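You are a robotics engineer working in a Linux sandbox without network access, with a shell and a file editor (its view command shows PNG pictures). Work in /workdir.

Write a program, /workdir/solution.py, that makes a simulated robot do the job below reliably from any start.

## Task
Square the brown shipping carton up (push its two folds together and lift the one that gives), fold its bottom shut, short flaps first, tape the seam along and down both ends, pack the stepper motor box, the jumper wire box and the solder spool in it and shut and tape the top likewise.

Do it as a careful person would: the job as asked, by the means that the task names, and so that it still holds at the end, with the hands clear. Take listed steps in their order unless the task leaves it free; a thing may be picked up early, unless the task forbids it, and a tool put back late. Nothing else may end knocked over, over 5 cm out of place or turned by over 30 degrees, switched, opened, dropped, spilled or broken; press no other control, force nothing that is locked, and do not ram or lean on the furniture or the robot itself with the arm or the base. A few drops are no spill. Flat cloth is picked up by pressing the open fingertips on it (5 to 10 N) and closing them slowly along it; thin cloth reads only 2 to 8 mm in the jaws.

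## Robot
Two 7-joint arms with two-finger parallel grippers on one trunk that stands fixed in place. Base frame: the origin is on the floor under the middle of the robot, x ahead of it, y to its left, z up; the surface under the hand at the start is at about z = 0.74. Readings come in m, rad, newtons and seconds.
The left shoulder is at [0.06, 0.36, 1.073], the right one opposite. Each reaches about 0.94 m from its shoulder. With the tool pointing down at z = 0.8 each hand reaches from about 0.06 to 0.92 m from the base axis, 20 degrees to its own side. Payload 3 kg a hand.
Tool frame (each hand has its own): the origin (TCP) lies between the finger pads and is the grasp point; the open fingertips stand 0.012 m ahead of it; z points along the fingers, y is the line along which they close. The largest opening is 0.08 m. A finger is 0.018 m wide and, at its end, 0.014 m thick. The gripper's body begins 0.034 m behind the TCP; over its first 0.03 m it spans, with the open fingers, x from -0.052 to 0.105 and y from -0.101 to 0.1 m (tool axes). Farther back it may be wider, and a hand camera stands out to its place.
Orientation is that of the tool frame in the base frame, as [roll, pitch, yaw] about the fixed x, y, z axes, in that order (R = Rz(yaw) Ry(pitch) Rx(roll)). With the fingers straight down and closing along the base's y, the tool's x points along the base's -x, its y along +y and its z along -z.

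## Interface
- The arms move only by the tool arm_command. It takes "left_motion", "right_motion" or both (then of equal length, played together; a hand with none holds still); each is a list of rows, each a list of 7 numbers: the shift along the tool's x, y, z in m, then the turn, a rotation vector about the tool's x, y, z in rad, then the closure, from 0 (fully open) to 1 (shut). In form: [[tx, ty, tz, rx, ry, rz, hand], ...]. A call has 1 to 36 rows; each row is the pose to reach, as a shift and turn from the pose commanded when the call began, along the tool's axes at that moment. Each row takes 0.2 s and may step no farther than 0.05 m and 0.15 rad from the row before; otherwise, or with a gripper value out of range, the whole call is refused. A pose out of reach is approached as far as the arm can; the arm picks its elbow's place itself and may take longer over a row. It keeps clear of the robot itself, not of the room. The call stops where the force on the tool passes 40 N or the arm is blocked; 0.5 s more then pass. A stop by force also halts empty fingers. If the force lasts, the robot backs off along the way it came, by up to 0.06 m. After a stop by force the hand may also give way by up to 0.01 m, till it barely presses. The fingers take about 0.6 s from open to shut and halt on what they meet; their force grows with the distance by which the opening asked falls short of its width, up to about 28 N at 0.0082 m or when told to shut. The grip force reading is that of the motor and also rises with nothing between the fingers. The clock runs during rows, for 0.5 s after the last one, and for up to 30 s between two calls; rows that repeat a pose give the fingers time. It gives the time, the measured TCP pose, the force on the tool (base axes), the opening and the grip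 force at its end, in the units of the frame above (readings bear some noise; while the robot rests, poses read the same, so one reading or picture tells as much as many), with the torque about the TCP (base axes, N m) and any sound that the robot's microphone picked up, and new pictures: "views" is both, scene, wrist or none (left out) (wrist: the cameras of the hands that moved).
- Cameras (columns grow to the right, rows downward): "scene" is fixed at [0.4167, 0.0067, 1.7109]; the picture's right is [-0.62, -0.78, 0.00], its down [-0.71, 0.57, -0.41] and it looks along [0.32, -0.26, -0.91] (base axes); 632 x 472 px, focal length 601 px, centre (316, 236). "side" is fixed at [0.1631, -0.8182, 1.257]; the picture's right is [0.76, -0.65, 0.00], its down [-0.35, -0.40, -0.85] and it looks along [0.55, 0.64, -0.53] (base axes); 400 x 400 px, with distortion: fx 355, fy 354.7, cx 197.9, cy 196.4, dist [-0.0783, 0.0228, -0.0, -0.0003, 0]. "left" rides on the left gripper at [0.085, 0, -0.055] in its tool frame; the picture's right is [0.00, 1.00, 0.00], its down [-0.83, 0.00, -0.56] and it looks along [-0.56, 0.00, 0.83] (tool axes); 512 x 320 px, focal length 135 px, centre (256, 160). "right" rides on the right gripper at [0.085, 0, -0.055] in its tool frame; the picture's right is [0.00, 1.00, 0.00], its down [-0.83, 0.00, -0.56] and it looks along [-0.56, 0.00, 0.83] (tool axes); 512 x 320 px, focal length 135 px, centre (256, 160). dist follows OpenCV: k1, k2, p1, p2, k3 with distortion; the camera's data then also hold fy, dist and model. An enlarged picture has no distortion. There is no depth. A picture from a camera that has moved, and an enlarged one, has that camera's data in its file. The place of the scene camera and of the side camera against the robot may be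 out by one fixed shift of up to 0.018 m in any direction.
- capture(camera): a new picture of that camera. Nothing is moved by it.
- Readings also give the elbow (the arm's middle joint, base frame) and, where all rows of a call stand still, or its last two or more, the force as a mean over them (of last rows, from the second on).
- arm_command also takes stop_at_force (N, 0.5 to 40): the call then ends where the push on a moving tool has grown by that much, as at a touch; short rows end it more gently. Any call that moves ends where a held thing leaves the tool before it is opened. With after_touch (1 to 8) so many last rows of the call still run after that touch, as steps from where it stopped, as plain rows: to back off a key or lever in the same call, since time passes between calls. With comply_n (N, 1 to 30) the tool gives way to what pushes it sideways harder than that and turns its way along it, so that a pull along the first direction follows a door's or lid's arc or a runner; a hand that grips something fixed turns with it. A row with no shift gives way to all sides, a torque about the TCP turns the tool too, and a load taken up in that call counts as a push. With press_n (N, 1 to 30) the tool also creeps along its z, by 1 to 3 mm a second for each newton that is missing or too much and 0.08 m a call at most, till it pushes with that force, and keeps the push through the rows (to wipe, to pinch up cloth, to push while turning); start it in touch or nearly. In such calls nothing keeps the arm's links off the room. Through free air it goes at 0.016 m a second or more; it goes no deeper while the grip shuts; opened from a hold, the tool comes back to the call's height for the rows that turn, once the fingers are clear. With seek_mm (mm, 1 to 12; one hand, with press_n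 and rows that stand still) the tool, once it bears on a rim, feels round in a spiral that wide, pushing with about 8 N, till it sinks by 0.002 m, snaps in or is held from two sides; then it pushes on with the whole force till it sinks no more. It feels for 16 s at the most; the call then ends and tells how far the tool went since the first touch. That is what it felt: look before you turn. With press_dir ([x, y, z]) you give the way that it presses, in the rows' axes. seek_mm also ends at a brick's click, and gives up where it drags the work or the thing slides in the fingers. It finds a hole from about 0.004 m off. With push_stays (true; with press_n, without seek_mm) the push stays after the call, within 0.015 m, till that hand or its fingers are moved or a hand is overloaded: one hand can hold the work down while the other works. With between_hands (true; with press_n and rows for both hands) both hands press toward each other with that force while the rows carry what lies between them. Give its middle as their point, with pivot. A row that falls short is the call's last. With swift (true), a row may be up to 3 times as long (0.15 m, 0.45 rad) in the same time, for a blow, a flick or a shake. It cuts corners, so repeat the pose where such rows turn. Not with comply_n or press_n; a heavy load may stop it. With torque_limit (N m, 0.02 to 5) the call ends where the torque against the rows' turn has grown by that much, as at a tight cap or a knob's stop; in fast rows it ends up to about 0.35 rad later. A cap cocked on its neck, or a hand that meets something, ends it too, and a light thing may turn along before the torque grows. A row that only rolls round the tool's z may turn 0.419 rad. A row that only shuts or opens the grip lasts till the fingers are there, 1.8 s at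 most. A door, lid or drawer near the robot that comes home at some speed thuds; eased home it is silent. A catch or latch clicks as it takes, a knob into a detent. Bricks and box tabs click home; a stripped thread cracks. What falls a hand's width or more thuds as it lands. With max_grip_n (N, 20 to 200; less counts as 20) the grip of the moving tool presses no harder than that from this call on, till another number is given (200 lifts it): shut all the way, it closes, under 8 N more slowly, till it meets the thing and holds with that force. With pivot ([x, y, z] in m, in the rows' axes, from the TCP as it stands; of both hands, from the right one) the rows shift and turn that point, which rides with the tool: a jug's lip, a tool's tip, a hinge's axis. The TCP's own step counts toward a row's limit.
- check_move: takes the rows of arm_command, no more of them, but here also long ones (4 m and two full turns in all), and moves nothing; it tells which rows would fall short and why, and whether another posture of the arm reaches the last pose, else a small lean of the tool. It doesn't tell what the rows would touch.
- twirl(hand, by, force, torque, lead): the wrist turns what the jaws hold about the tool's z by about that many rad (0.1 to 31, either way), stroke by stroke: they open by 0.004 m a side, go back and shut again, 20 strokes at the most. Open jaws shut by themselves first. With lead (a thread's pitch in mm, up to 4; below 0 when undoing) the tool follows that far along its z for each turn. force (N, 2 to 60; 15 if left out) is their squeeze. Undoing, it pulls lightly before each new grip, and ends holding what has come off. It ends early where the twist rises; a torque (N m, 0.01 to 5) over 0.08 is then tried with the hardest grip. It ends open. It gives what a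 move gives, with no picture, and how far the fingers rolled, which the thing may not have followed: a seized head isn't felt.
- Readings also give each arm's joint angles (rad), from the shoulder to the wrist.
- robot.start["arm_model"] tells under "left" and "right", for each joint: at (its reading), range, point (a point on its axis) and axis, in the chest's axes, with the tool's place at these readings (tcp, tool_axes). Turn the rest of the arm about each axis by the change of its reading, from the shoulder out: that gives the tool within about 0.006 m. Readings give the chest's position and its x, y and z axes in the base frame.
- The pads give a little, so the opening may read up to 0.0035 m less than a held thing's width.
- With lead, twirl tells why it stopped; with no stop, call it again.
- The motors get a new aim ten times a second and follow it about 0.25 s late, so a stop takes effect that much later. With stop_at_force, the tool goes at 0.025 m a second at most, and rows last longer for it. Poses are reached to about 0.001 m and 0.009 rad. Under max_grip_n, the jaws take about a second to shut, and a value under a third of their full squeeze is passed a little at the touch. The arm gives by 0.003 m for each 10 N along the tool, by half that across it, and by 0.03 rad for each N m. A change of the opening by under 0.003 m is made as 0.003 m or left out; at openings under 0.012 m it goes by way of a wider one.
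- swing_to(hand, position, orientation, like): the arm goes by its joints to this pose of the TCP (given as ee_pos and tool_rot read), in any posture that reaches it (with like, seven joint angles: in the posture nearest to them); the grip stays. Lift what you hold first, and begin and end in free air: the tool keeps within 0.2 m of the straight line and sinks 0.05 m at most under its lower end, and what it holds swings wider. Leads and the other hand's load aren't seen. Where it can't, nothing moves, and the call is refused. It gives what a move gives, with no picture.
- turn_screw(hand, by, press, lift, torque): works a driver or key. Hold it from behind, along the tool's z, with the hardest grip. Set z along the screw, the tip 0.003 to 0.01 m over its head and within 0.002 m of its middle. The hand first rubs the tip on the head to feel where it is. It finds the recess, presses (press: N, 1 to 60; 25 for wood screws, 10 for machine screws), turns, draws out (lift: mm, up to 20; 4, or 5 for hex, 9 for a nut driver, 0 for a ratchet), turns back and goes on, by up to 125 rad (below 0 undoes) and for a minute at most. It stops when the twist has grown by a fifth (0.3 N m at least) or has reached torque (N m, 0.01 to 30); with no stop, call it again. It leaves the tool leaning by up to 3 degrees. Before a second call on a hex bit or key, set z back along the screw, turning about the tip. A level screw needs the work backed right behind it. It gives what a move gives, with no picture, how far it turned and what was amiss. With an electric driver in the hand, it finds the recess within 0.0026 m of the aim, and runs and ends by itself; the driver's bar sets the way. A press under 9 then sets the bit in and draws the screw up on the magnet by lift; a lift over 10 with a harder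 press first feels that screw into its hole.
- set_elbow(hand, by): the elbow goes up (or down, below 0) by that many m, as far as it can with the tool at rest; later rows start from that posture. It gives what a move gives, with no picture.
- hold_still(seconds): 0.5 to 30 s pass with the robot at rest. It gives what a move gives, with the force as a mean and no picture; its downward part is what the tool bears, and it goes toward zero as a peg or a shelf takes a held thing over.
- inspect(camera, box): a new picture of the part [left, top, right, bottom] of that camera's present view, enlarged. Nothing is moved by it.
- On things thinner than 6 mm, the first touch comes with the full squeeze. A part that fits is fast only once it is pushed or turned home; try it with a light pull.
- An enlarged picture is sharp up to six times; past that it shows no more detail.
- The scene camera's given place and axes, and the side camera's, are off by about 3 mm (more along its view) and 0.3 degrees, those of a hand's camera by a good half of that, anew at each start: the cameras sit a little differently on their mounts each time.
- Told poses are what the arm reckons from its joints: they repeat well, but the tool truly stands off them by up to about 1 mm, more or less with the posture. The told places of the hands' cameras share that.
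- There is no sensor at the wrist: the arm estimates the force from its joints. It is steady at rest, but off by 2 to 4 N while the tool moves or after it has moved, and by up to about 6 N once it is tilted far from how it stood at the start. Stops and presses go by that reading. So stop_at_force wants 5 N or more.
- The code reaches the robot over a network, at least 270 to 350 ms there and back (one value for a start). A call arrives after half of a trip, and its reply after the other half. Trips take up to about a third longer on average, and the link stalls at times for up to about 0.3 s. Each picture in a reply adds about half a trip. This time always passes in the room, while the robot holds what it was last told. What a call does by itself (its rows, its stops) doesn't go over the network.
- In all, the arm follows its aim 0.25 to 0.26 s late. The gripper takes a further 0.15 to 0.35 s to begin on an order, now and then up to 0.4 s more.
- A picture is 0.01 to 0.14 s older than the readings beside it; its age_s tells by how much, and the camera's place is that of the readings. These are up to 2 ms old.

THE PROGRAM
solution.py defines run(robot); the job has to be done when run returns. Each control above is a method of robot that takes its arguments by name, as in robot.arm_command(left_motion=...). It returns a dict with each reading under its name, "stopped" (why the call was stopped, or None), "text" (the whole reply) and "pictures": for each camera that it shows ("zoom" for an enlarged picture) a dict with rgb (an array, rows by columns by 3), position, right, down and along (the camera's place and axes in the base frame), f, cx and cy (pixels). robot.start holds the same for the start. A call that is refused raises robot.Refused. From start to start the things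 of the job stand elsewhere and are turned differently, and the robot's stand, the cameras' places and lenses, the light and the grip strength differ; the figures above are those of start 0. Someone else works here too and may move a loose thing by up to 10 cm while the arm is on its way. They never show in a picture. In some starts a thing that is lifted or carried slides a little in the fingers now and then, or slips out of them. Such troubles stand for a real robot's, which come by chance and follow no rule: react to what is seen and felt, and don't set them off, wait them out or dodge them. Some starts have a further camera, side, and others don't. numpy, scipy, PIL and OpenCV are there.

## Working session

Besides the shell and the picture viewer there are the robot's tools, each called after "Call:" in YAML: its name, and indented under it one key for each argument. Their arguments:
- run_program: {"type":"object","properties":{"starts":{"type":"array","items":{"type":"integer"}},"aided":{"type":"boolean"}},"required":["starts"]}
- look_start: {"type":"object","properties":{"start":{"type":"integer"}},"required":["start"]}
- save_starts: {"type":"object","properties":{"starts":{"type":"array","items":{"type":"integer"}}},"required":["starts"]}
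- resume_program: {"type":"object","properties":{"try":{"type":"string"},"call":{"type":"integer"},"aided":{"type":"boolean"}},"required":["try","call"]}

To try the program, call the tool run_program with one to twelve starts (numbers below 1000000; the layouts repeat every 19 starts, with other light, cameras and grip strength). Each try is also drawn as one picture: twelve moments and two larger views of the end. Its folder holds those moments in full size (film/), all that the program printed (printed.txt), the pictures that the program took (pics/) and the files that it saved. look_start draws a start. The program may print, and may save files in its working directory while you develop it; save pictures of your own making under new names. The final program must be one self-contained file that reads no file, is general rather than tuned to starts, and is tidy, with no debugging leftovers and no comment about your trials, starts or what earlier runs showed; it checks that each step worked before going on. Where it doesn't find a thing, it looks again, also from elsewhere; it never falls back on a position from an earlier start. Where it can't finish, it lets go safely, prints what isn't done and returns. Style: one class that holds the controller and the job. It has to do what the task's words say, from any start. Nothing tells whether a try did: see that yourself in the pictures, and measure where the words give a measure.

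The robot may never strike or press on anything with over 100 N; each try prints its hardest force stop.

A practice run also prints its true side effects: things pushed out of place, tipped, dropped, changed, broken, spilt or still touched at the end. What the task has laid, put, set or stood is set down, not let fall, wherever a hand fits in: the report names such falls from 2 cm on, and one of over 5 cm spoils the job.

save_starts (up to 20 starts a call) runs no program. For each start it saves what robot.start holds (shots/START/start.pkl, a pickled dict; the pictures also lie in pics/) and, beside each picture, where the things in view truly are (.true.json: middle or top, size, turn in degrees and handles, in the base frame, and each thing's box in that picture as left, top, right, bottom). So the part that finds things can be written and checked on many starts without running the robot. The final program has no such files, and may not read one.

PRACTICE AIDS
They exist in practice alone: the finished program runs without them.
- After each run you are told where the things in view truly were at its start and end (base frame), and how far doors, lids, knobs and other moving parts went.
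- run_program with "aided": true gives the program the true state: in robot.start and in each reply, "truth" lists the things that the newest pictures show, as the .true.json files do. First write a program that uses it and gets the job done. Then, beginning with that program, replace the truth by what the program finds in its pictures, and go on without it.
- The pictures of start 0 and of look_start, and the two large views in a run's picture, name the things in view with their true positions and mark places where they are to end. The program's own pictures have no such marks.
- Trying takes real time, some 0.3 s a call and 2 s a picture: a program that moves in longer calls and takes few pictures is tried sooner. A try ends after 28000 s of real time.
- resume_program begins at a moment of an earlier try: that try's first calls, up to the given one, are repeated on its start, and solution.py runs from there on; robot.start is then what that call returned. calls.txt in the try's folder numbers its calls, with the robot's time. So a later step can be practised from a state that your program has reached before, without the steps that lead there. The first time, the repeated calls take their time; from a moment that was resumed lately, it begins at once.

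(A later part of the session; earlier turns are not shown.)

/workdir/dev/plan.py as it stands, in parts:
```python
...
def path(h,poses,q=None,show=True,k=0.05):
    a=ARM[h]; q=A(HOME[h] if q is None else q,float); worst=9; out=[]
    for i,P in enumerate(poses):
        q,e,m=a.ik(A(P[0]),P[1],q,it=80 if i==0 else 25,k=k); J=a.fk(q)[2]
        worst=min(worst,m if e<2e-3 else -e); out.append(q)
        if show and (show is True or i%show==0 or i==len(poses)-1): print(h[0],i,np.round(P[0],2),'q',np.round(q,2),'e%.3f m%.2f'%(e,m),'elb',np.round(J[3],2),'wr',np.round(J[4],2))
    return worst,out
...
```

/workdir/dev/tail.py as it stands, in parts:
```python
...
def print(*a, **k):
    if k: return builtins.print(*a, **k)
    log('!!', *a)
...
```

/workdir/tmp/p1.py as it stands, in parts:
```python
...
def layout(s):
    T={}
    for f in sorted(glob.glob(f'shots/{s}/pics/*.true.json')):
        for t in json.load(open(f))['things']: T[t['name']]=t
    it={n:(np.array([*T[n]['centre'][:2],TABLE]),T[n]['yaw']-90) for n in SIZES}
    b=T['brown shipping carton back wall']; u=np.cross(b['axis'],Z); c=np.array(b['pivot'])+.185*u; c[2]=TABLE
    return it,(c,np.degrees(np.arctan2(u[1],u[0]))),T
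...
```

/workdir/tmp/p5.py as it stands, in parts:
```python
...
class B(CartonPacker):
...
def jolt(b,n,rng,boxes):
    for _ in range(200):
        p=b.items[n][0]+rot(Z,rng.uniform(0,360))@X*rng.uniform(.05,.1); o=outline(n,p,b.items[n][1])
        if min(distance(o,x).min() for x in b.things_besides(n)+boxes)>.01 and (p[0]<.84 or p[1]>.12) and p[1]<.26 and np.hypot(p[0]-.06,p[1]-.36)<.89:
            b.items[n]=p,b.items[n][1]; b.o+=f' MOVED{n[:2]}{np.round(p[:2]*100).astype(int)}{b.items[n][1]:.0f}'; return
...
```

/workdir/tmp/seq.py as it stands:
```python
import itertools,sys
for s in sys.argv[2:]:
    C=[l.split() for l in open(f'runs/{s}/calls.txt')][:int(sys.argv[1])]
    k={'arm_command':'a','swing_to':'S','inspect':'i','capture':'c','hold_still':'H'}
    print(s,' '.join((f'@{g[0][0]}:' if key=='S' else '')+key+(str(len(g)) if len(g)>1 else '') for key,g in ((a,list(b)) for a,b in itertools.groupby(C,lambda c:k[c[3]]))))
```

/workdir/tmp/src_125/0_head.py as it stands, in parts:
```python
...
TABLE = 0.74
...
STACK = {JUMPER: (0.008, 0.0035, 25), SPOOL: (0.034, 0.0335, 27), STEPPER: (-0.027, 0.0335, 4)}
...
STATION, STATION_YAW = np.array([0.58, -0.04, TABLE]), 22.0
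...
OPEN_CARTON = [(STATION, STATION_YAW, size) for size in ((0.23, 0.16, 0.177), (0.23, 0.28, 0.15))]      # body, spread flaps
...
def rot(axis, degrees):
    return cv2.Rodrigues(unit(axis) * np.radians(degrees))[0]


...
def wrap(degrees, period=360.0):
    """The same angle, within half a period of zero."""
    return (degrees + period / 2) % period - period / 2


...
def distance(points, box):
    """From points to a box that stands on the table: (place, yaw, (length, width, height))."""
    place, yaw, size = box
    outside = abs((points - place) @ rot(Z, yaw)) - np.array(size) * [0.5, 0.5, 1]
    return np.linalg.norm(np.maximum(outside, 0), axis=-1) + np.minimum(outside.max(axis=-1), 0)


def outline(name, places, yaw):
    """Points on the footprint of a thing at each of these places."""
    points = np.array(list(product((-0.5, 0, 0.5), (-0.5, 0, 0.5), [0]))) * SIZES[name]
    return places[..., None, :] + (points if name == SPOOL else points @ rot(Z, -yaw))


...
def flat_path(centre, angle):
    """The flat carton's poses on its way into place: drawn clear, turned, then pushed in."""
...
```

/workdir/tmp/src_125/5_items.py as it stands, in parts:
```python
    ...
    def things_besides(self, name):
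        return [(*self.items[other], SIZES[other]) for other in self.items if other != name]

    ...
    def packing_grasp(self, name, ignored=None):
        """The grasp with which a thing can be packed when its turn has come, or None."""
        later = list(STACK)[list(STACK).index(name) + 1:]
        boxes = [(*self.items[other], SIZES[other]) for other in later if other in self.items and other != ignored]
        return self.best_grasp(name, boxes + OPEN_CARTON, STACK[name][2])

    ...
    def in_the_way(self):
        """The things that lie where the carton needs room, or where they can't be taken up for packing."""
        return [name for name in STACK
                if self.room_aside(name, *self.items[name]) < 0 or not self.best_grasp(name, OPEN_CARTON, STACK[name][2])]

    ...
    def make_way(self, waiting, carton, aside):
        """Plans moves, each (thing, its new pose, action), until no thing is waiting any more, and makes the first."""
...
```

View /workdir/runs/125_start1038/film.png

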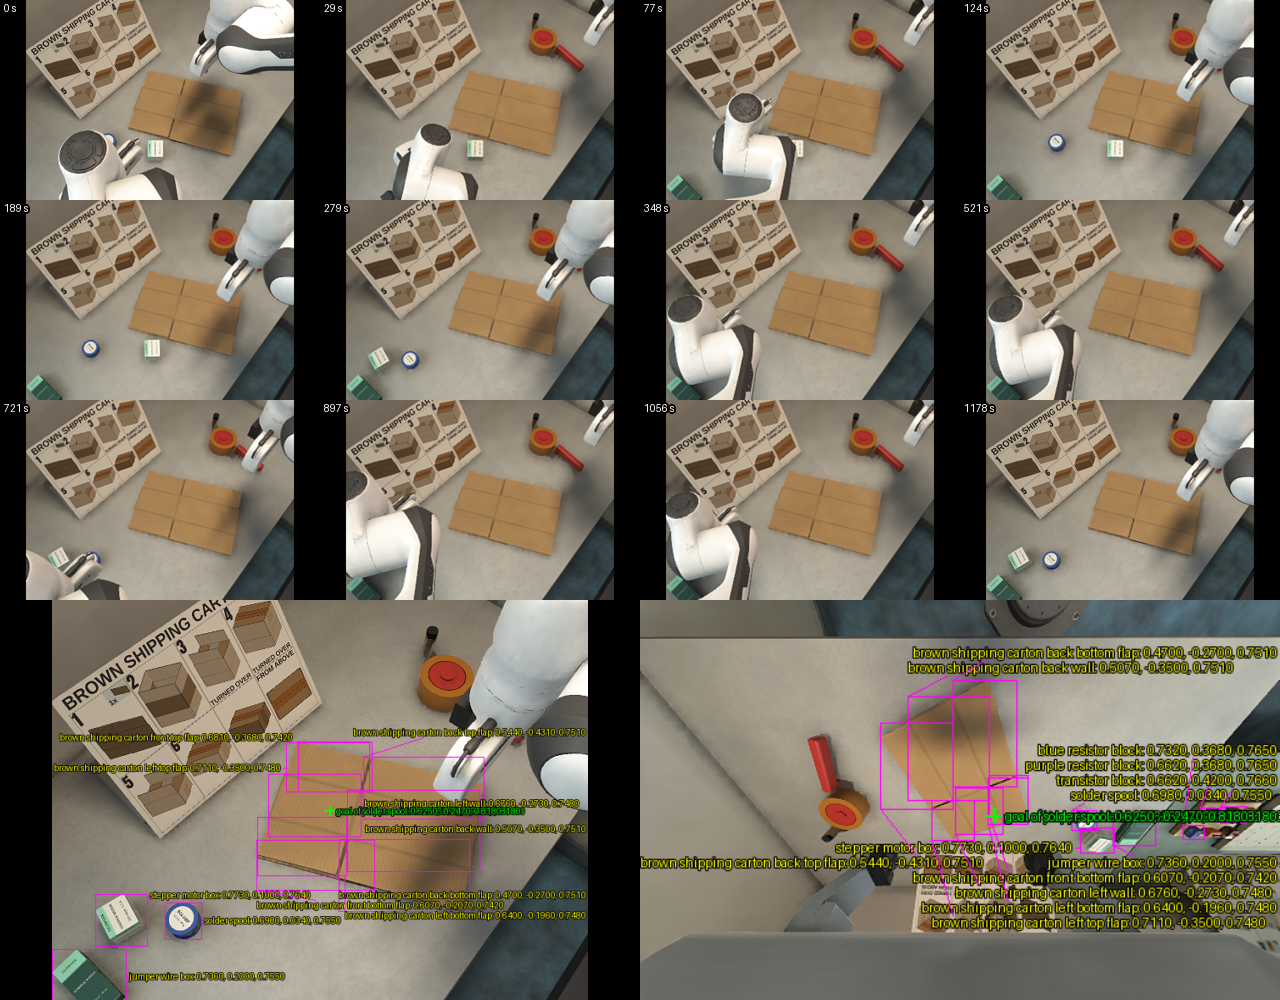

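```bash
cd /workdir; python3 tmp/seq.py 260 125_start1038 | cut -c1-1200; python3 tmp/seq.py 120 125_start1037 | cut -c1-900; python3 tmp/seq.py 330 125_start1034 | cut -c1-1200; cat > tmp/p10.py <<'P'
import sys; sys.path.insert(0,'/workdir/tmp')
from p5 import *
A=np.array
def run(items,flat,n=4):
    b=B(); b.items={k:(A([x,y,TABLE]),w) for k,(x,y,w) in zip(STACK,items)}
    pa=flat_path(*flat); pa+=flat_path(*pa[-1]); b.flat_lane=[(*p,(.37,.25,.013)) for p in pa]
    for k in range(n):
        if not b.in_the_way(): break
        b.o+=f' [{",".join(x[:2] for x in b.in_the_way())}]'
        b.make_way(b.in_the_way,b.flat_lane[:1],True)
    print(b.o); return b
if __name__=='__main__':
    flat=(A([.576,-.318,TABLE]),25.)
    print(layout(12))
    flat=layout(12)[1]
    run([(.736,.2,-180),(.698,.034,0),(.773,.1,-105)],flat)
    run([(.736,.2,-180),(.702,-.045,0),(.558,-.126,-140)],flat,7)
P
python3 tmp/p10.py 2>&1 | cut -c1-400
```

```text
125_start1038 a @2:S2 c3 a c3 i3 a c2 i2 a c2 i2 a c2 i2 a i a8 @39:S2 i9 a i a2 @54:S2 i9 a i a2 @69:S2 i9 a i a2 @84:S2 i9 a i a6 @103:S2 i9 a i a8 @124:S2 i9 a i a2 @139:S2 i9 a i a2 @154:S2 i9 a i a2 @169:S2 i9 a i a2 @184:S2 i9 a i a2 @199:S2 i9 a i a2 @214:S2 i9 a i a2 @229:S2 i9 a i a2 @244:S2 i9 a i a2 @259:S2
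125_start1037 a @2:S2 c3 a c3 i3 a c2 i2 a c2 i2 a c2 i2 a i a8 @39:S2 i9 a i a8 @60:S2 i9 a i a8 @81:S2 i9 a i3 a3 @99:S i9 a i3 a4 @117:S2 i2
125_start1034 a @2:S2 c3 a c3 i3 a c2 i2 a c2 i2 a c2 i2 a c2 i4 a @37:S a i a8 @48:S2 i9 a c2 i4 a c2 i6 a @76:S a i a2 @81:S2 i9 a c2 i4 a c2 i2 a @105:S a i a8 @116:S2 i9 a c2 i2 a c2 i2 a @138:S a i a2 @143:S2 i9 a c2 i2 a c2 i2 a @165:S a i a8 @176:S2 i9 a c2 i2 a c2 i2 a @198:S a i3 a3 @206:S i9 a c2 i2 a c2 i2 a @227:S a i3 a4 @236:S2 i9 a c2 i2 a c2 i6 a @262:S a c2 i2 a @269:S a i3 a5 H a3 @283:S2 i6 a i3 a7 @302:S2 i6 a i3 a6 @320:S2 i6 a i2
({'jumper wire box': (array([0.604, 0.088, 0.74 ]), -100.0), 'solder spool': (array([ 0.702, -0.045,  0.74 ]), 85.0), 'stepper motor box': (array([ 0.558, -0.126,  0.74 ]), -140.0)}, (array([ 0.57535, -0.3183 ,  0.74   ]), np.float64(24.77514056883192)), {'stepper motor box': {'name': 'stepper motor box', 'centre': [0.558, -0.126, 0.764], 'size': [0.056, 0.05, 0.048], 'yaw': -50.0, 'tilt': 0, 'foo
 [so] >lso[73  3] [so] >lso[70  3] [so] >lso[73  3] [so] >lso[70  3]
 [so,st] >lso[73 -4] [so,st] >lso[73 -2] [so,st] >lso[73  2] [so,st] >lso[75  4] [so,st] >lso[75  7] [so,st] ju[78 20]-180/25 [so,st] so[68 21]-15/25
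```

```bash
cd /workdir; nproc; cat > tmp/p11.py <<'P'
"""planner stress with slips and jolts: p11.py first last"""
import sys; sys.path.insert(0,'/workdir/tmp')
from p5 import *
class Slip(Exception): pass
def free(b,n,p,y,boxes,gap=.003): return min(distance(outline(n,p,y),x).min() for x in b.things_besides(n)+boxes)>gap and (p[0]<.84 or p[1]>.12) and p[1]<.27
class C(B):
    def trouble(s,n):
        if s.rng.random()<.12 and s.jolts<2: s.jolts+=1; jolt(s,n,s.rng,s.solid); raise Slip
    def slide_item(s,n,*a): s.trouble(n); B.slide_item(s,n,*a)
    def slip(s,n,end,yaw):
        p0,y0=s.items[n]
        for _ in range(50):
            k=s.rng.uniform(0,1); p=p0+(end-p0)*k+np.r_[s.rng.normal(0,.015,2),0]; y=y0+(yaw-y0)*k+s.rng.normal(0,12)
            if free(s,n,p,y,s.solid): s.items[n]=p,y; s.o+=f' SLIP{n[:2]}{np.round(p[:2]*100).astype(int)}{y:.0f}'; raise Slip
    def shift_item(s,m,g,sp,boxes):
        s.trouble(m)
        if s.rng.random()<.3 and s.slips<3: s.slips+=1; s.slip(m,sp[0],s.items[m][1]+wrap(sp[1]-g[0]))
        B.shift_item(s,m,g,sp,boxes)
def noise(b):
    for n,(p,y) in list(b.items.items()):
        if n==b.last: b.items[n]=p+np.r_[b.rng.normal(0,.0015,2),0],y
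def one(seed):
    s=seed%19; b=C(); b.rng=rng=np.random.default_rng([7,seed]); it,flat,T=layout(s); t0=time.time(); b.jolts=b.slips=0; b.last=None
    b.items={n:(p+np.r_[rng.normal(0,.002,2),0],y+rng.normal(0,1)) for n,(p,y) in it.items()}; b.o=f'{seed}/{s}'; b.carton=STATION,22
    pa=flat_path(*flat); pa+=flat_path(*pa[-1]); b.flat_lane=[(*p,(.37,.25,.013)) for p in pa]; b.solid=b.flat_lane[:1]
    try:
        for k in range(16):
            if not b.in_the_way(): break
            with suppress(Slip): b.make_way(b.in_the_way,b.flat_lane[:1],True)
        else: raise RuntimeError('aside loop')
        b.o+=' ||'; b.solid=[(STATION,22,(.23,.16,.1))]
        for n in STACK:
            for k in range(12):
                try:
                    along,across,_=(b.items[n][0]-STATION)@rot(Z,STATION_YAW)
                    if abs(along)<.13 and abs(across)<.165: b.items[n]=b.items[n][0]+rot(Z,STATION_YAW)@Y*np.sign(across)*.08,b.items[n][1]; b.o+=' UNCOVER'; continue
                    g=b.packing_grasp(n)
                    if not g: b.make_way(lambda: [] if b.packing_grasp(n) else [n],OPEN_CARTON,False); continue
                    b.trouble(n)
                    if rng.random()<.25 and b.slips<3: b.slips+=1; b.slip(n,STATION,b.items[n][1]+wrap(-68-g[0]))
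                    break
                except Slip: pass
            else: raise RuntimeError('loop '+n[:2])
            del b.items[n]
    except RuntimeError as e: b.o+=' FAIL '+str(e)+' '+repr({n[:2]:(round(p[0],3),round(p[1],3),round(y)) for n,(p,y) in b.items.items()}).replace('np.float64','')
    return b.o+f' n{b.n} t{time.time()-t0:.0f}'
if __name__=='__main__':
    import multiprocessing as mp
    for r in mp.Pool(2).imap(one,eval(sys.argv[1])): print(r,flush=True)
P
(timeout 570 python3 tmp/p11.py 'range(0,95)' > tmp/p11_a.txt 2>&1); wc -l tmp/p11_a.txt; grep -c FAIL tmp/p11_a.txt; grep FAIL tmp/p11_a.txt | sed -E 's/^([0-9\/]+).*(.{90} FAIL)/\1 ..\2/' | cut -c1-260; grep -ah 'drag_flat' runs/1[01]*/log.txt | sed -E 's/.*\|r //' | cut -c1-40 | paste - - - | sort | uniq | head -14
```

```text
2
60 tmp/p11_a.txt
1
26/7 ..| SLIPso[75  2]101 >lso[78  3] MOVEDso[76 -3]101 >lso[76  0] >lso[78  3] MOVEDso[84  0]101 FAIL a thing to pack is out of reach {'so': ((0.839), (-0.001), 101), 'st': ((0.73), (0.1), -165)} n4 t17
e[-1,-1,0] F[-1,0,0]	e[1,-1,5] F[-4,0,11]	e[1,0,0] F[-1,-1,1]
e[-1,-1,0] F[0,0,1]	e[1,-1,6] F[-5,-2,18]	e[0,0,0] F[0,0,1]
e[-1,0,0] F[-1,0,0]	e[0,0,6] F[-6,0,16]	e[0,0,0] F[-1,1,-1]
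e[-1,0,0] F[2,1,-1]	e[0,0,6] F[-2,0,14]	e[0,0,0] F[1,-1,-2]
e[-1,0,1] F[1,0,-2]	e[0,0,6] F[-4,0,13]	e[0,0,0] F[-1,-1,0]
e[0,-1,0] F[-1,-1,0]	e[0,-1,6] F[-6,-2,15]	e[1,0,0] F[-1,-1,0]
e[0,-1,0] F[-1,-1,1]	e[1,0,6] F[-3,0,15]	e[-1,-1,0] F[1,1,2]
e[0,-1,0] F[-1,-2,1]	e[1,-1,6] F[-3,-3,14]	e[0,0,0] F[0,-1,0]
e[0,-1,0] F[-1,0,0]	e[0,-1,5] F[-8,0,15]	e[0,-1,0] F[-1,0,-1]
e[0,-1,0] F[-2,-1,0]	e[1,-1,5] F[-6,-2,16]	e[0,0,-1] F[-1,1,-1]
e[0,-1,0] F[-2,1,-2]	e[0,0,6] F[-5,0,11]	e[0,0,0] F[-1,0,0]
e[0,-1,0] F[-2,1,0]	e[1,-1,6] F[-2,-1,15]	e[0,0,0] F[-1,1,-2]
e[0,-1,0] F[0,-1,0]	e[0,0,6] F[-5,-1,13]	e[0,0,0] F[0,-2,-1]
e[0,-1,0] F[0,1,1]	e[0,-1,6] F[-5,0,11]	e[0,1,-1] F[0,0,0]
```

```bash
cd /workdir; (nohup python3 tmp/p11.py 'range(60,200)' > tmp/p11_a2.txt 2>&1 &); python3 tmp/seq.py 600 125_start1037 125_start1043 | cut -c100-1500
```

```text
81:S2 i9 a i3 a3 @99:S i9 a i3 a4 @117:S2 i9 a i3 a4 @136:S2 i9 a i3 a4 @155:S2 i12 a i3 a5 H a3 @182:S2 i6 a i3 a7 @201:S2 i6 a i3 a6 @219:S2 i6 a i3 a3 H a2 @237:S2 i6 a i3 a5 @254:S2 i6 a c2 i5 a i3 a3 i a6 @284:S2 i10 a i3 a3 i a4 c a c a19 @330:S2 i11 a i3 a7 i3 a7 @364:S2 i6 a i3 a4 @380:S2 i12 a i a9 i a @407:S2 i7 a i a9 i a @429:S2 i5 a i a9 i a @449:S2 i3 a i3 a3 H a2 @464:S2 i6 a i3 a5 @481:S2 i11 a i3 a3 i a4 c a c a19 @528:S2 i8
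81:S2 i9 a i3 a4 @100:S2 i9 a i3 a4 @119:S2 i9 a i3 a5 H a3 @143:S2 i6 a i3 a7 @162:S2 i6 a i3 a6 @180:S2 i6 a i3 a3 H a2 @198:S2 i6 a i3 a5 @215:S2 i6 a c2 i5 a i3 a3 i a4 c a c a18 @264:S2 i11 a i3 a7 i3 a7 @298:S2 i6 a i3 a4 @314:S2 i12 a i a9 i a @341:S2 i7 a i a9 i a @363:S2 i5 a i a9 i a @383:S2 i3 a i3 a3 H a2 @398:S2 i6 a i3 a5 @415:S2 i11 a i3 a3 i a4 c a c a18 @461:S2 i8
```

```bash
cd /workdir; ls; cat src/5_items.py; cat tmp/p11_a2.txt | tail -20; pgrep -af p11
```

```text
__pycache__
dev
log.txt
pics
runs
shots
solution.py
src
start0
tmp

    # ------------------------------------------------------------------ the things to pack

    def things_besides(self, name):
        return [(*self.items[other], SIZES[other]) for other in self.items if other != name]

    def best_grasp(self, name, boxes, lean):
        """The left hand's easiest (yaw, lean) on a thing, or None."""
        place, yaw = self.items[name]
        room, yaw = max((ease('left', place + grip_height(name), yaw + turn, lean, boxes)
                         - abs(wrap(yaw + turn + 70)) / 1e5, yaw + turn) for turn in range(0, 360, SYMMETRY[name]))
        return (yaw, lean) if room > 0 else None

    def packing_grasp(self, name, ignored=None):
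        """The grasp with which a thing can be packed when its turn has come, or None."""
        later = list(STACK)[list(STACK).index(name) + 1:]
        boxes = [(*self.items[other], SIZES[other]) for other in later if other in self.items and other != ignored]
        return self.best_grasp(name, boxes + OPEN_CARTON, STACK[name][2])

    def room_aside(self, name, places, yaw):
        """How far a thing at these places is from where the carton is turned about and worked on."""
        points = outline(name, places, yaw)
        lane = np.array([0.5, 0, TABLE]), 0, (0.36 if name == STEPPER else 0.28, 1, 0.1)
        turning = np.linalg.norm(points - STATION, axis=-1) - 0.148
        return np.min([turning] + [distance(points, box) for box in [lane] + self.flat_lane], axis=(0, -1))

    def in_the_way(self):
        """The things that lie where the carton needs room, or where they can't be taken up for packing."""
        return [name for name in STACK
                if self.room_aside(name, *self.items[name]) < 0 or not self.best_grasp(name, OPEN_CARTON, STACK[name][2])]

    def best_spot(self, name, boxes, lean, aside):
        """(merit, place, yaw) of a free spot where a thing can be set down with this lean and is easy to pack from."""
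        order = list(STACK)
        leaving = self.in_the_way() if aside else []
        later = [(*self.items[other], SIZES[other]) for other in order[order.index(name) + 1:]
                 if other in self.items and other not in leaving]
        hands = [(self.items[other][0] + grip_height(other), down(*self.packing_grasp(other, name)))
                 for other in order[:order.index(name)] if other in self.items and self.packing_grasp(other, name)]
        best = -np.inf, None, None
        for yaw in range(-195, 31, 15):
            places = spots_to_pack_from(name, yaw)
            needed = np.minimum(ease('left', places + grip_height(name), yaw, lean, boxes),
                                np.min([distance(outline(name, places, yaw), box) for box in boxes], axis=(0, -1)) - 0.008)
            if aside:
                needed = np.minimum(needed, self.room_aside(name, places, yaw) - 0.006)
            places, needed = places[needed > 0], needed[needed > 0]
            wanted = np.min([ease('left', places + grip_height(name), yaw, STACK[name][2], later + OPEN_CARTON)]
                            + [2 * hand_clearance(point - places, axes, [(0 * Z, yaw, SIZES[name])]) - 0.004
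                               for point, axes in hands], axis=0)
            merit = (np.minimum(needed, 0.012) + np.clip(wanted, -0.02, 0.012) + 0.02 * (wanted > 0.004)
                     - np.linalg.norm(places[:, :2] - PARKING[name], axis=1) / 8)
            best = max([best, *((value, place, yaw) for value, place in zip(merit, places))], key=lambda spot: spot[0])
        return best

    def plan_shift(self, name, carton, aside):
        """A move that carries the named thing, or one that hinders its grasp, to a good spot; or None."""
        apart = {other: np.linalg.norm(self.items[other][0] - self.items[name][0]) for other in self.items}
        for mover in sorted(apart, key=apart.get):
            rest = [(*self.items[other], SIZES[other]) for other in self.items if other not in (name, mover)] + carton
            boxes = self.things_besides(mover) + carton
            grasps = filter(None, (self.best_grasp(mover, boxes, lean) for lean in LEANS))
            if apart[mover] < 0.16 and any(self.best_grasp(name, rest, lean) for lean in LEANS):
                plans = [(*self.best_spot(mover, boxes, grasp[1], aside), grasp) for grasp in grasps]
                _, place, yaw, grasp = max(plans, key=lambda plan: plan[0], default=(None,) * 4)
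                if place is not None and (mover == name or np.linalg.norm(place - self.items[mover][0]) > 0.025):
                    return (mover, (place, self.items[mover][1] + yaw - grasp[0]),
                            partial(self.shift_item, mover, grasp, (place, yaw), boxes))
        return None

    def plan_slide(self, name, carton):
        """A move that draws a thing that can't be gripped where it lies to an easier place; or None."""
        (place, yaw), boxes = self.items[name], self.things_besides(name) + carton
        shifts = np.array([rot(Z, way) @ X * length for way in range(0, 360, 15) for length in (0.03, 0.06, 0.09, 0.12)])
        shifts = shifts[(place + shifts)[:, 1] < max(place[1], 0.21) + 0.001]
        tracks = place + shifts[:, None] * np.linspace(0.2, 1, 5)[:, None]
        room = np.min([distance(outline(name, tracks, yaw), box) for box in boxes], axis=(0, 2, 3))
        gain = np.max([ease('left', place + shifts + grip_height(name), yaw + turn, lean, boxes)
                       for turn, lean in product(range(0, 360, SYMMETRY[name]), (0, 25))], axis=0)
        for shift in shifts[np.argsort(np.linalg.norm(shifts, axis=1) / 50 - gain - np.minimum(room, 0.005) * 20)[:8]]:
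            if pose := best_press(place + Z * SIZES[name][2], shift, boxes):
                return name, (place + shift, yaw), partial(self.slide_item, name, shift, *pose)
        return None

    def make_way(self, waiting, carton, aside):
        """Plans moves, each (thing, its new pose, action), until no thing is waiting any more, and makes the first."""
        items, plans = self.items, []
        for order in permutations(waiting()):
            self.items, moves = dict(items), []
            while (names := [name for name in (*order, *STACK) if name in waiting()]) and len(moves) < 7:
                move = self.plan_shift(names[0], carton, aside) or self.plan_slide(names[0], carton)
                if not move:
                    break
                moves.append(move)
                self.items[move[0]] = move[1]
            plans += [(bool(names), len(moves), moves[0])] if moves else []
            if not names and len(moves) <= len(order):
                break
        self.items = items
        if not plans:
            raise RuntimeError('a thing to pack is out of reach')
        name, pose, action = min(plans, key=lambda plan: plan[:2])[2]
        action()
        self.items[name] = pose

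    def uncover(self, name):
        """Lifts the open carton aside and draws out the thing that lay under its flap."""
        (place, yaw), across = self.items[name], rot(Z, STATION_YAW) @ Y
        shift = across * np.sign((place - STATION) @ across) * 0.08
        boxes = [(centre - shift - X * 0.02, *rest) for centre, *rest in OPEN_CARTON]
        self.swivel(*self.find_standing(RIM_UPRIGHT, (0, SPREAD))[:2], RIM_UPRIGHT, boxes[0][0])
        self.go_home()
        if pose := best_press(place + Z * SIZES[name][2], shift, boxes + self.things_besides(name)):
            self.slide_item(name, shift, *pose)
            self.items[name] = place + shift, yaw

    def slide_item(self, name, shift, hand, yaw, lean):
        """Presses a hand's fingertips on a thing and draws it over the table."""
        point = self.items[name][0] + unit(shift) * 0.008 + Z * SIZES[name][2]
        press, back = touching(point, Z, down(yaw, lean), 0.85) - Z * 0.003, down(yaw, lean) @ Z * -0.09
        self.reach_in(hand, self.turning(hand, press + back + Z * 0.12, yaw, lean) + [(press + back, None, 0.85)])
        self.expect(name, *self.items[name])
        self.confirm([hand])
        self.move_hand(hand, [(press + back / 6, None, None, 0.07), (press, None, None, 0.015),
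                              (press + shift, None, None, 0.05), (press + shift + back / 3,), (press + shift + Z * 0.2,)])

    def take_item(self, name, yaw, lean):
        """Looks at a thing from close by, grips it and lifts it a little."""
        place, first = self.items[name]
        model = partial(placed, HUES[name], height=place[2] - TABLE)
        self.reach_in('left', self.turning('left', np.r_[place[:2], CARRY_HEIGHT], yaw, lean)
                      + [(place + grip_height(name) + Z * 0.065, None, 0)])
        (x, y, seen), sure = self.measure(model, (*place[:2], first), first_steps(name), ['left'])
        turn = wrap(seen - first, SYMMETRY[name])
        if sure > 0.45:
            self.items[name] = np.array([x, y, place[2]]), seen
        if sure <= 0.45 or np.hypot(x - place[0], y - place[1]) > 0.012 or abs(turn) > 10:
            raise RuntimeError(f'the {name} has been moved')
        tcp = self.items[name][0] + grip_height(name)
        self.move(left=[(tcp + Z * 0.065, down(yaw + turn, lean)), (tcp + Z * 0.03,), (tcp, None, None, 0.06)])
        self.taken = tcp, yaw + turn, lean
        self.seize('left', 20)
        self.carry('left', [(tcp + Z * 0.02, None, None, 0.05)])

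    def set_down(self, tcp):
        """Lowers the thing in the left hand until it stands. The fingers open only a little, so as not to jam against flaps."""
        self.move(left=(tcp - Z * 0.006,), speed=0.02, stop_at_force=6, may_stop=True)
        self.release('left', 1 - (self.gap('left') + 0.008) / OPENING)
        self.move(left=[self.shifted('left', Z * 0.03) + (None, None, 0.06), (np.r_[tcp[:2], CARRY_HEIGHT], None, 0)])

    def put_item_back(self):
        tcp, yaw, lean = self.taken
        above = np.r_[self.aim['left'][0][:2], CARRY_HEIGHT]
        self.carry('left', [(above,)] + self.turning('left', np.r_[tcp[:2], CARRY_HEIGHT], yaw, lean, lean, above)
                   + [(tcp + Z * 0.02, None, None, 0.1)])
        self.set_down(tcp)

    def shift_item(self, name, grasp, spot, boxes):
        """Carries a thing to a spot, no higher than it has to."""
        self.take_item(name, *grasp)
        start, end = self.items[name][0], spot[0]
        track = np.linspace(start, end, 30)
        in_line = [box[2][2] for box in boxes if distance(track, box).min() < 0.13]
        lift = grip_height(name) + Z * (max(in_line, default=0) + 0.018)
        self.carry('left', [(start + lift,)] + self.turning('left', end + lift, spot[1], grasp[1], grasp[1], start + lift)
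                   + [(end + grip_height(name) + Z * 0.015, None, None, 0.1)])
        self.set_down(end + grip_height(name))

    def slot(self, name):
        """Where a thing belongs in the carton."""
        return self.carton[0] + rot(Z, self.carton[1]) @ Y * STACK[name][0] + Z * STACK[name][1]

    def lower_into(self, name):
        """Carries the thing in the left hand into the carton."""
        tcp, lean = self.slot(name) + grip_height(name), STACK[name][2]
        above = np.r_[self.aim['left'][0][:2], CARRY_HEIGHT]
        self.carry('left', [(above,)]
                   + self.turning('left', np.r_[tcp[:2], CARRY_HEIGHT], self.carton[1] - 90, lean, self.taken[2], above))
        self.carry('left', [(tcp + Z * 0.075, None, None, 0.15), (tcp + Z * 0.045, None, None, 0.04)])
        self.set_down(tcp)

    def find_inside(self, name):
        """Looks down into the carton. Gives the thing's (place, yaw) if it lies in there."""
        (centre, yaw), slot = self.carton, self.slot(name)
        model, steps = partial(placed, LOOKS[name]), (*first_steps(name), 0)
        self.move(left=self.turning('left', np.r_[slot[:2], CARRY_HEIGHT], yaw - 90, STACK[name][2]))
        found, sure = self.measure(model, [(*slot[:2], yaw + turn, slot[2] - TABLE) for turn in range(0, 360, 90)], steps, ['left'])
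        if sure < 0.65:
            floors = [(0.0035 + 0.03 * layer,) for layer in range(list(STACK).index(name) + 1)]
            found, sure = self.search(model, floors, steps, 'left', (), (centre, yaw, (LENGTH, WIDTH, HEIGHT)))
        if sure > (0.6 if name == STEPPER else 0.25):           # the stepper box has its colours in common with the others
            return np.r_[found[:2], TABLE + found[3]], found[2]
        return None
60/3 >lju[76 19] MOVEDju[79 14]89 >lju[76 19] SLIPju[80 19]47 MOVEDju[82 25]47 ju[78 20]-180/15 SLIPso[69 23]169 st[74  7]-135/25 || SLIPst[71  7]-310 >lst[71 13] n5 t51
61/4 SLIPju[74  0]-4 SLIPju[74  4]-20 ju[78 20]-180/25 SLIPso[65 12]-236 so[68 21]-15/25 st[74  7]-135/25 || MOVEDju[86 22]-360 >lju[77 22] n4 t9
62/5 ju[78 20]-180/25 so[68 21]-15/25 st[74  7]-135/25 || MOVEDso[75 20]-360 SLIPst[72  7]-214 >lst[72 13] n4 t4
63/6 SLIPju[77 20]-14 >lst[57  9] >lst[60  9] SLIPso[73 10]-163 MOVEDso[74  0]-163 so[68 20]-15/25 st[76  8]-30/0 || SLIPju[71 13]9 >lju[83 16] >lju[80 16] ju[79 21]-180/0 n7 t20
64/7 SLIPst[73  8]-168 || SLIPju[71 17]49 ju[78 21]-165/0 SLIPst[70 10]-148 >lst[71 15] n2 t1
65/8 >lju[70  8] so[81 21]-195/15 MOVEDst[79 13]-164 ju[71 21]-45/25 || n3 t11
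66/9 >lju[71 16] SLIPju[81 20]-339 so[69 21]-165/25 >lju[78 15] SLIPju[79 16]-339 MOVEDju[84 23]-339 MOVEDju[92 22]-339 >lju[85 15] ju[79 21]-180/25 SLIPst[74  8]42 || n5 t48
67/10 SLIPju[71  2]-118 SLIPju[72  4]-115 ju[78 20]-180/25 SLIPso[63 18]64 so[68 21]-15/25 st[74  7]-135/25 || n3 t10
68/11 SLIPju[65 12]-171 SLIPst[61 20]-90 SLIPst[64 19]-105 st[74  7]-150/35 ju[72 21]-165/25 MOVEDso[82 13]-209 so[81 21]-195/25 || n3 t19
69/12 MOVEDju[64 17]-102 ju[78 20]-180/25 so[68 21]-15/25 MOVEDst[ 51 -10]-140 SLIPst[63 -2]-201 SLIPst[74  9]-220 || SLIPju[77 21]-186 n2 t9
70/13 >lju[80 18] >lju[81 21] SLIPju[80 21]-82 ju[78 20]-180/15 st[74  7]-135/25 || n4 t14
71/14 ju[78 20]-180/25 so[68 21]-15/25 st[74  7]-135/25 || SLIPso[69 19]-137 SLIPst[72  8]-418 n3 t5
72/15 ju[78 20]-180/25 so[73 13]30/15 SLIPst[63 14]-201 st[75  4]-135/25 || SLIPju[77 21]-163 SLIPso[72 12]-281 so[68 21]-15/35 n4 t6
```

```bash
cd /workdir; cat tmp/p10.py; echo -----; cat tmp/p11.py; echo ----; cat tmp/p11_a.txt | tail -12
```

```text
import sys; sys.path.insert(0,'/workdir/tmp')
from p5 import *
A=np.array
def run(items,flat,n=4):
    b=B(); b.items={k:(A([x,y,TABLE]),w) for k,(x,y,w) in zip(STACK,items)}
    pa=flat_path(*flat); pa+=flat_path(*pa[-1]); b.flat_lane=[(*p,(.37,.25,.013)) for p in pa]
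    for k in range(n):
        if not b.in_the_way(): break
        b.o+=f' [{",".join(x[:2] for x in b.in_the_way())}]'
        b.make_way(b.in_the_way,b.flat_lane[:1],True)
    print(b.o); return b
if __name__=='__main__':
    flat=(A([.576,-.318,TABLE]),25.)
    print(layout(12))
    flat=layout(12)[1]
    run([(.736,.2,-180),(.698,.034,0),(.773,.1,-105)],flat)
    run([(.736,.2,-180),(.702,-.045,0),(.558,-.126,-140)],flat,7)
-----
"""planner stress with slips and jolts: p11.py first last"""
import sys; sys.path.insert(0,'/workdir/tmp')
from p5 import *
class Slip(Exception): pass
def free(b,n,p,y,boxes,gap=.003): return min(distance(outline(n,p,y),x).min() for x in b.things_besides(n)+boxes)>gap and (p[0]<.84 or p[1]>.12) and p[1]<.27
class C(B):
    def trouble(s,n):
        if s.rng.random()<.12 and s.jolts<2: s.jolts+=1; jolt(s,n,s.rng,s.solid); raise Slip
    def slide_item(s,n,*a): s.trouble(n); B.slide_item(s,n,*a)
    def slip(s,n,end,yaw):
        p0,y0=s.items[n]
        for _ in range(50):
            k=s.rng.uniform(0,1); p=p0+(end-p0)*k+np.r_[s.rng.normal(0,.015,2),0]; y=y0+(yaw-y0)*k+s.rng.normal(0,12)
            if free(s,n,p,y,s.solid): s.items[n]=p,y; s.o+=f' SLIP{n[:2]}{np.round(p[:2]*100).astype(int)}{y:.0f}'; raise Slip
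    def shift_item(s,m,g,sp,boxes):
        s.trouble(m)
        if s.rng.random()<.3 and s.slips<3: s.slips+=1; s.slip(m,sp[0],s.items[m][1]+wrap(sp[1]-g[0]))
        B.shift_item(s,m,g,sp,boxes)
def noise(b):
    for n,(p,y) in list(b.items.items()):
        if n==b.last: b.items[n]=p+np.r_[b.rng.normal(0,.0015,2),0],y
def one(seed):
    s=seed%19; b=C(); b.rng=rng=np.random.default_rng([7,seed]); it,flat,T=layout(s); t0=time.time(); b.jolts=b.slips=0; b.last=None
    b.items={n:(p+np.r_[rng.normal(0,.002,2),0],y+rng.normal(0,1)) for n,(p,y) in it.items()}; b.o=f'{seed}/{s}'; b.carton=STATION,22
    pa=flat_path(*flat); pa+=flat_path(*pa[-1]); b.flat_lane=[(*p,(.37,.25,.013)) for p in pa]; b.solid=b.flat_lane[:1]
    try:
        for k in range(16):
            if not b.in_the_way(): break
            with suppress(Slip): b.make_way(b.in_the_way,b.flat_lane[:1],True)
        else: raise RuntimeError('aside loop')
        b.o+=' ||'; b.solid=[(STATION,22,(.23,.16,.1))]
        for n in STACK:
            for k in range(12):
                try:
                    along,across,_=(b.items[n][0]-STATION)@rot(Z,STATION_YAW)
                    if abs(along)<.13 and abs(across)<.165: b.items[n]=b.items[n][0]+rot(Z,STATION_YAW)@Y*np.sign(across)*.08,b.items[n][1]; b.o+=' UNCOVER'; continue
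                    g=b.packing_grasp(n)
                    if not g: b.make_way(lambda: [] if b.packing_grasp(n) else [n],OPEN_CARTON,False); continue
                    b.trouble(n)
                    if rng.random()<.25 and b.slips<3: b.slips+=1; b.slip(n,STATION,b.items[n][1]+wrap(-68-g[0]))
                    break
                except Slip: pass
            else: raise RuntimeError('loop '+n[:2])
            del b.items[n]
    except RuntimeError as e: b.o+=' FAIL '+str(e)+' '+repr({n[:2]:(round(p[0],3),round(p[1],3),round(y)) for n,(p,y) in b.items.items()}).replace('np.float64','')
    return b.o+f' n{b.n} t{time.time()-t0:.0f}'
if __name__=='__main__':
    import multiprocessing as mp
    for r in mp.Pool(2).imap(one,eval(sys.argv[1])): print(r,flush=True)
----
48/10 ju[78 20]-180/25 so[68 21]-15/25 MOVEDst[69 -7]-244 SLIPst[70 -5]-251 st[74  7]-135/25 || SLIPst[71  5]-235 >lst[71 14] n4 t7
49/11 ju[72 21]-165/25 MOVEDso[81 10]-207 so[82 21]-195/35 st[76  8]-30/0 || SLIPju[69 14]-120 >lju[74 17] SLIPju[73 16]-119 SLIPju[71 19]-213 MOVEDso[87 23]-240 n4 t8
50/12 ju[78 20]-180/25 so[68 21]-15/25 st[74  7]-135/25 || n3 t2
51/13 MOVEDju[87 17]-87 >lju[78 19] ju[78 20]-180/15 st[74  7]-135/25 || SLIPso[67 19]-89 n3 t5
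52/14 ju[78 20]-180/25 so[68 21]-15/25 st[74  7]-135/25 || SLIPso[64 12]-162 UNCOVER SLIPst[75  5]-404 n3 t5
53/15 SLIPju[69  5]-127 ju[78 20]-180/25 SLIPso[65  8]20 SLIPso[71 12]99 so[73 13]30/15 st[75  4]-135/25 || n3 t8
54/16 so[69 21]-165/25 SLIPju[58 17]-289 ju[80 21]-195/25 >lst[84  9] st[74  7]-135/25 || MOVEDso[65 17]-300 >lso[67 19] MOVEDso[61 21]-300 SLIPso[59 17]-294 >lso[61 19] n6 t38
55/17 ju[78 20]-180/25 MOVEDso[54 12]-192 SLIPso[61 18]-169 so[68 21]-15/25 st[74  7]-135/25 || SLIPso[63 12]-152 UNCOVER n3 t9
56/18 MOVEDju[63 -8]-178 ju[78 20]-180/25 SLIPso[69  9]117 so[68 21]-15/25 st[74  7]-135/25 || MOVEDso[66 15]-195 >lso[72 17] n4 t6
57/0 SLIPju[77 17]-150 ju[78 20]-180/25 SLIPso[73  5]65 so[68 21]-15/25 st[74  7]-135/25 || n3 t5
58/1 ju[78 20]-180/25 SLIPso[58 16]-162 SLIPso[64 19]-140 so[68 21]-15/25 >lst[71 -5] st[74  7]-135/25 || n4 t33
59/2 ju[78 20]-180/25 so[68 21]-15/25 >lst[77  4] st[74  7]-135/25 || SLIPju[77 15]-174 ju[79 21]-195/15 SLIPso[66 11]-240 UNCOVER >lso[64 21] MOVEDst[79 -2]-315 >lst[79 10] n7 t18
```

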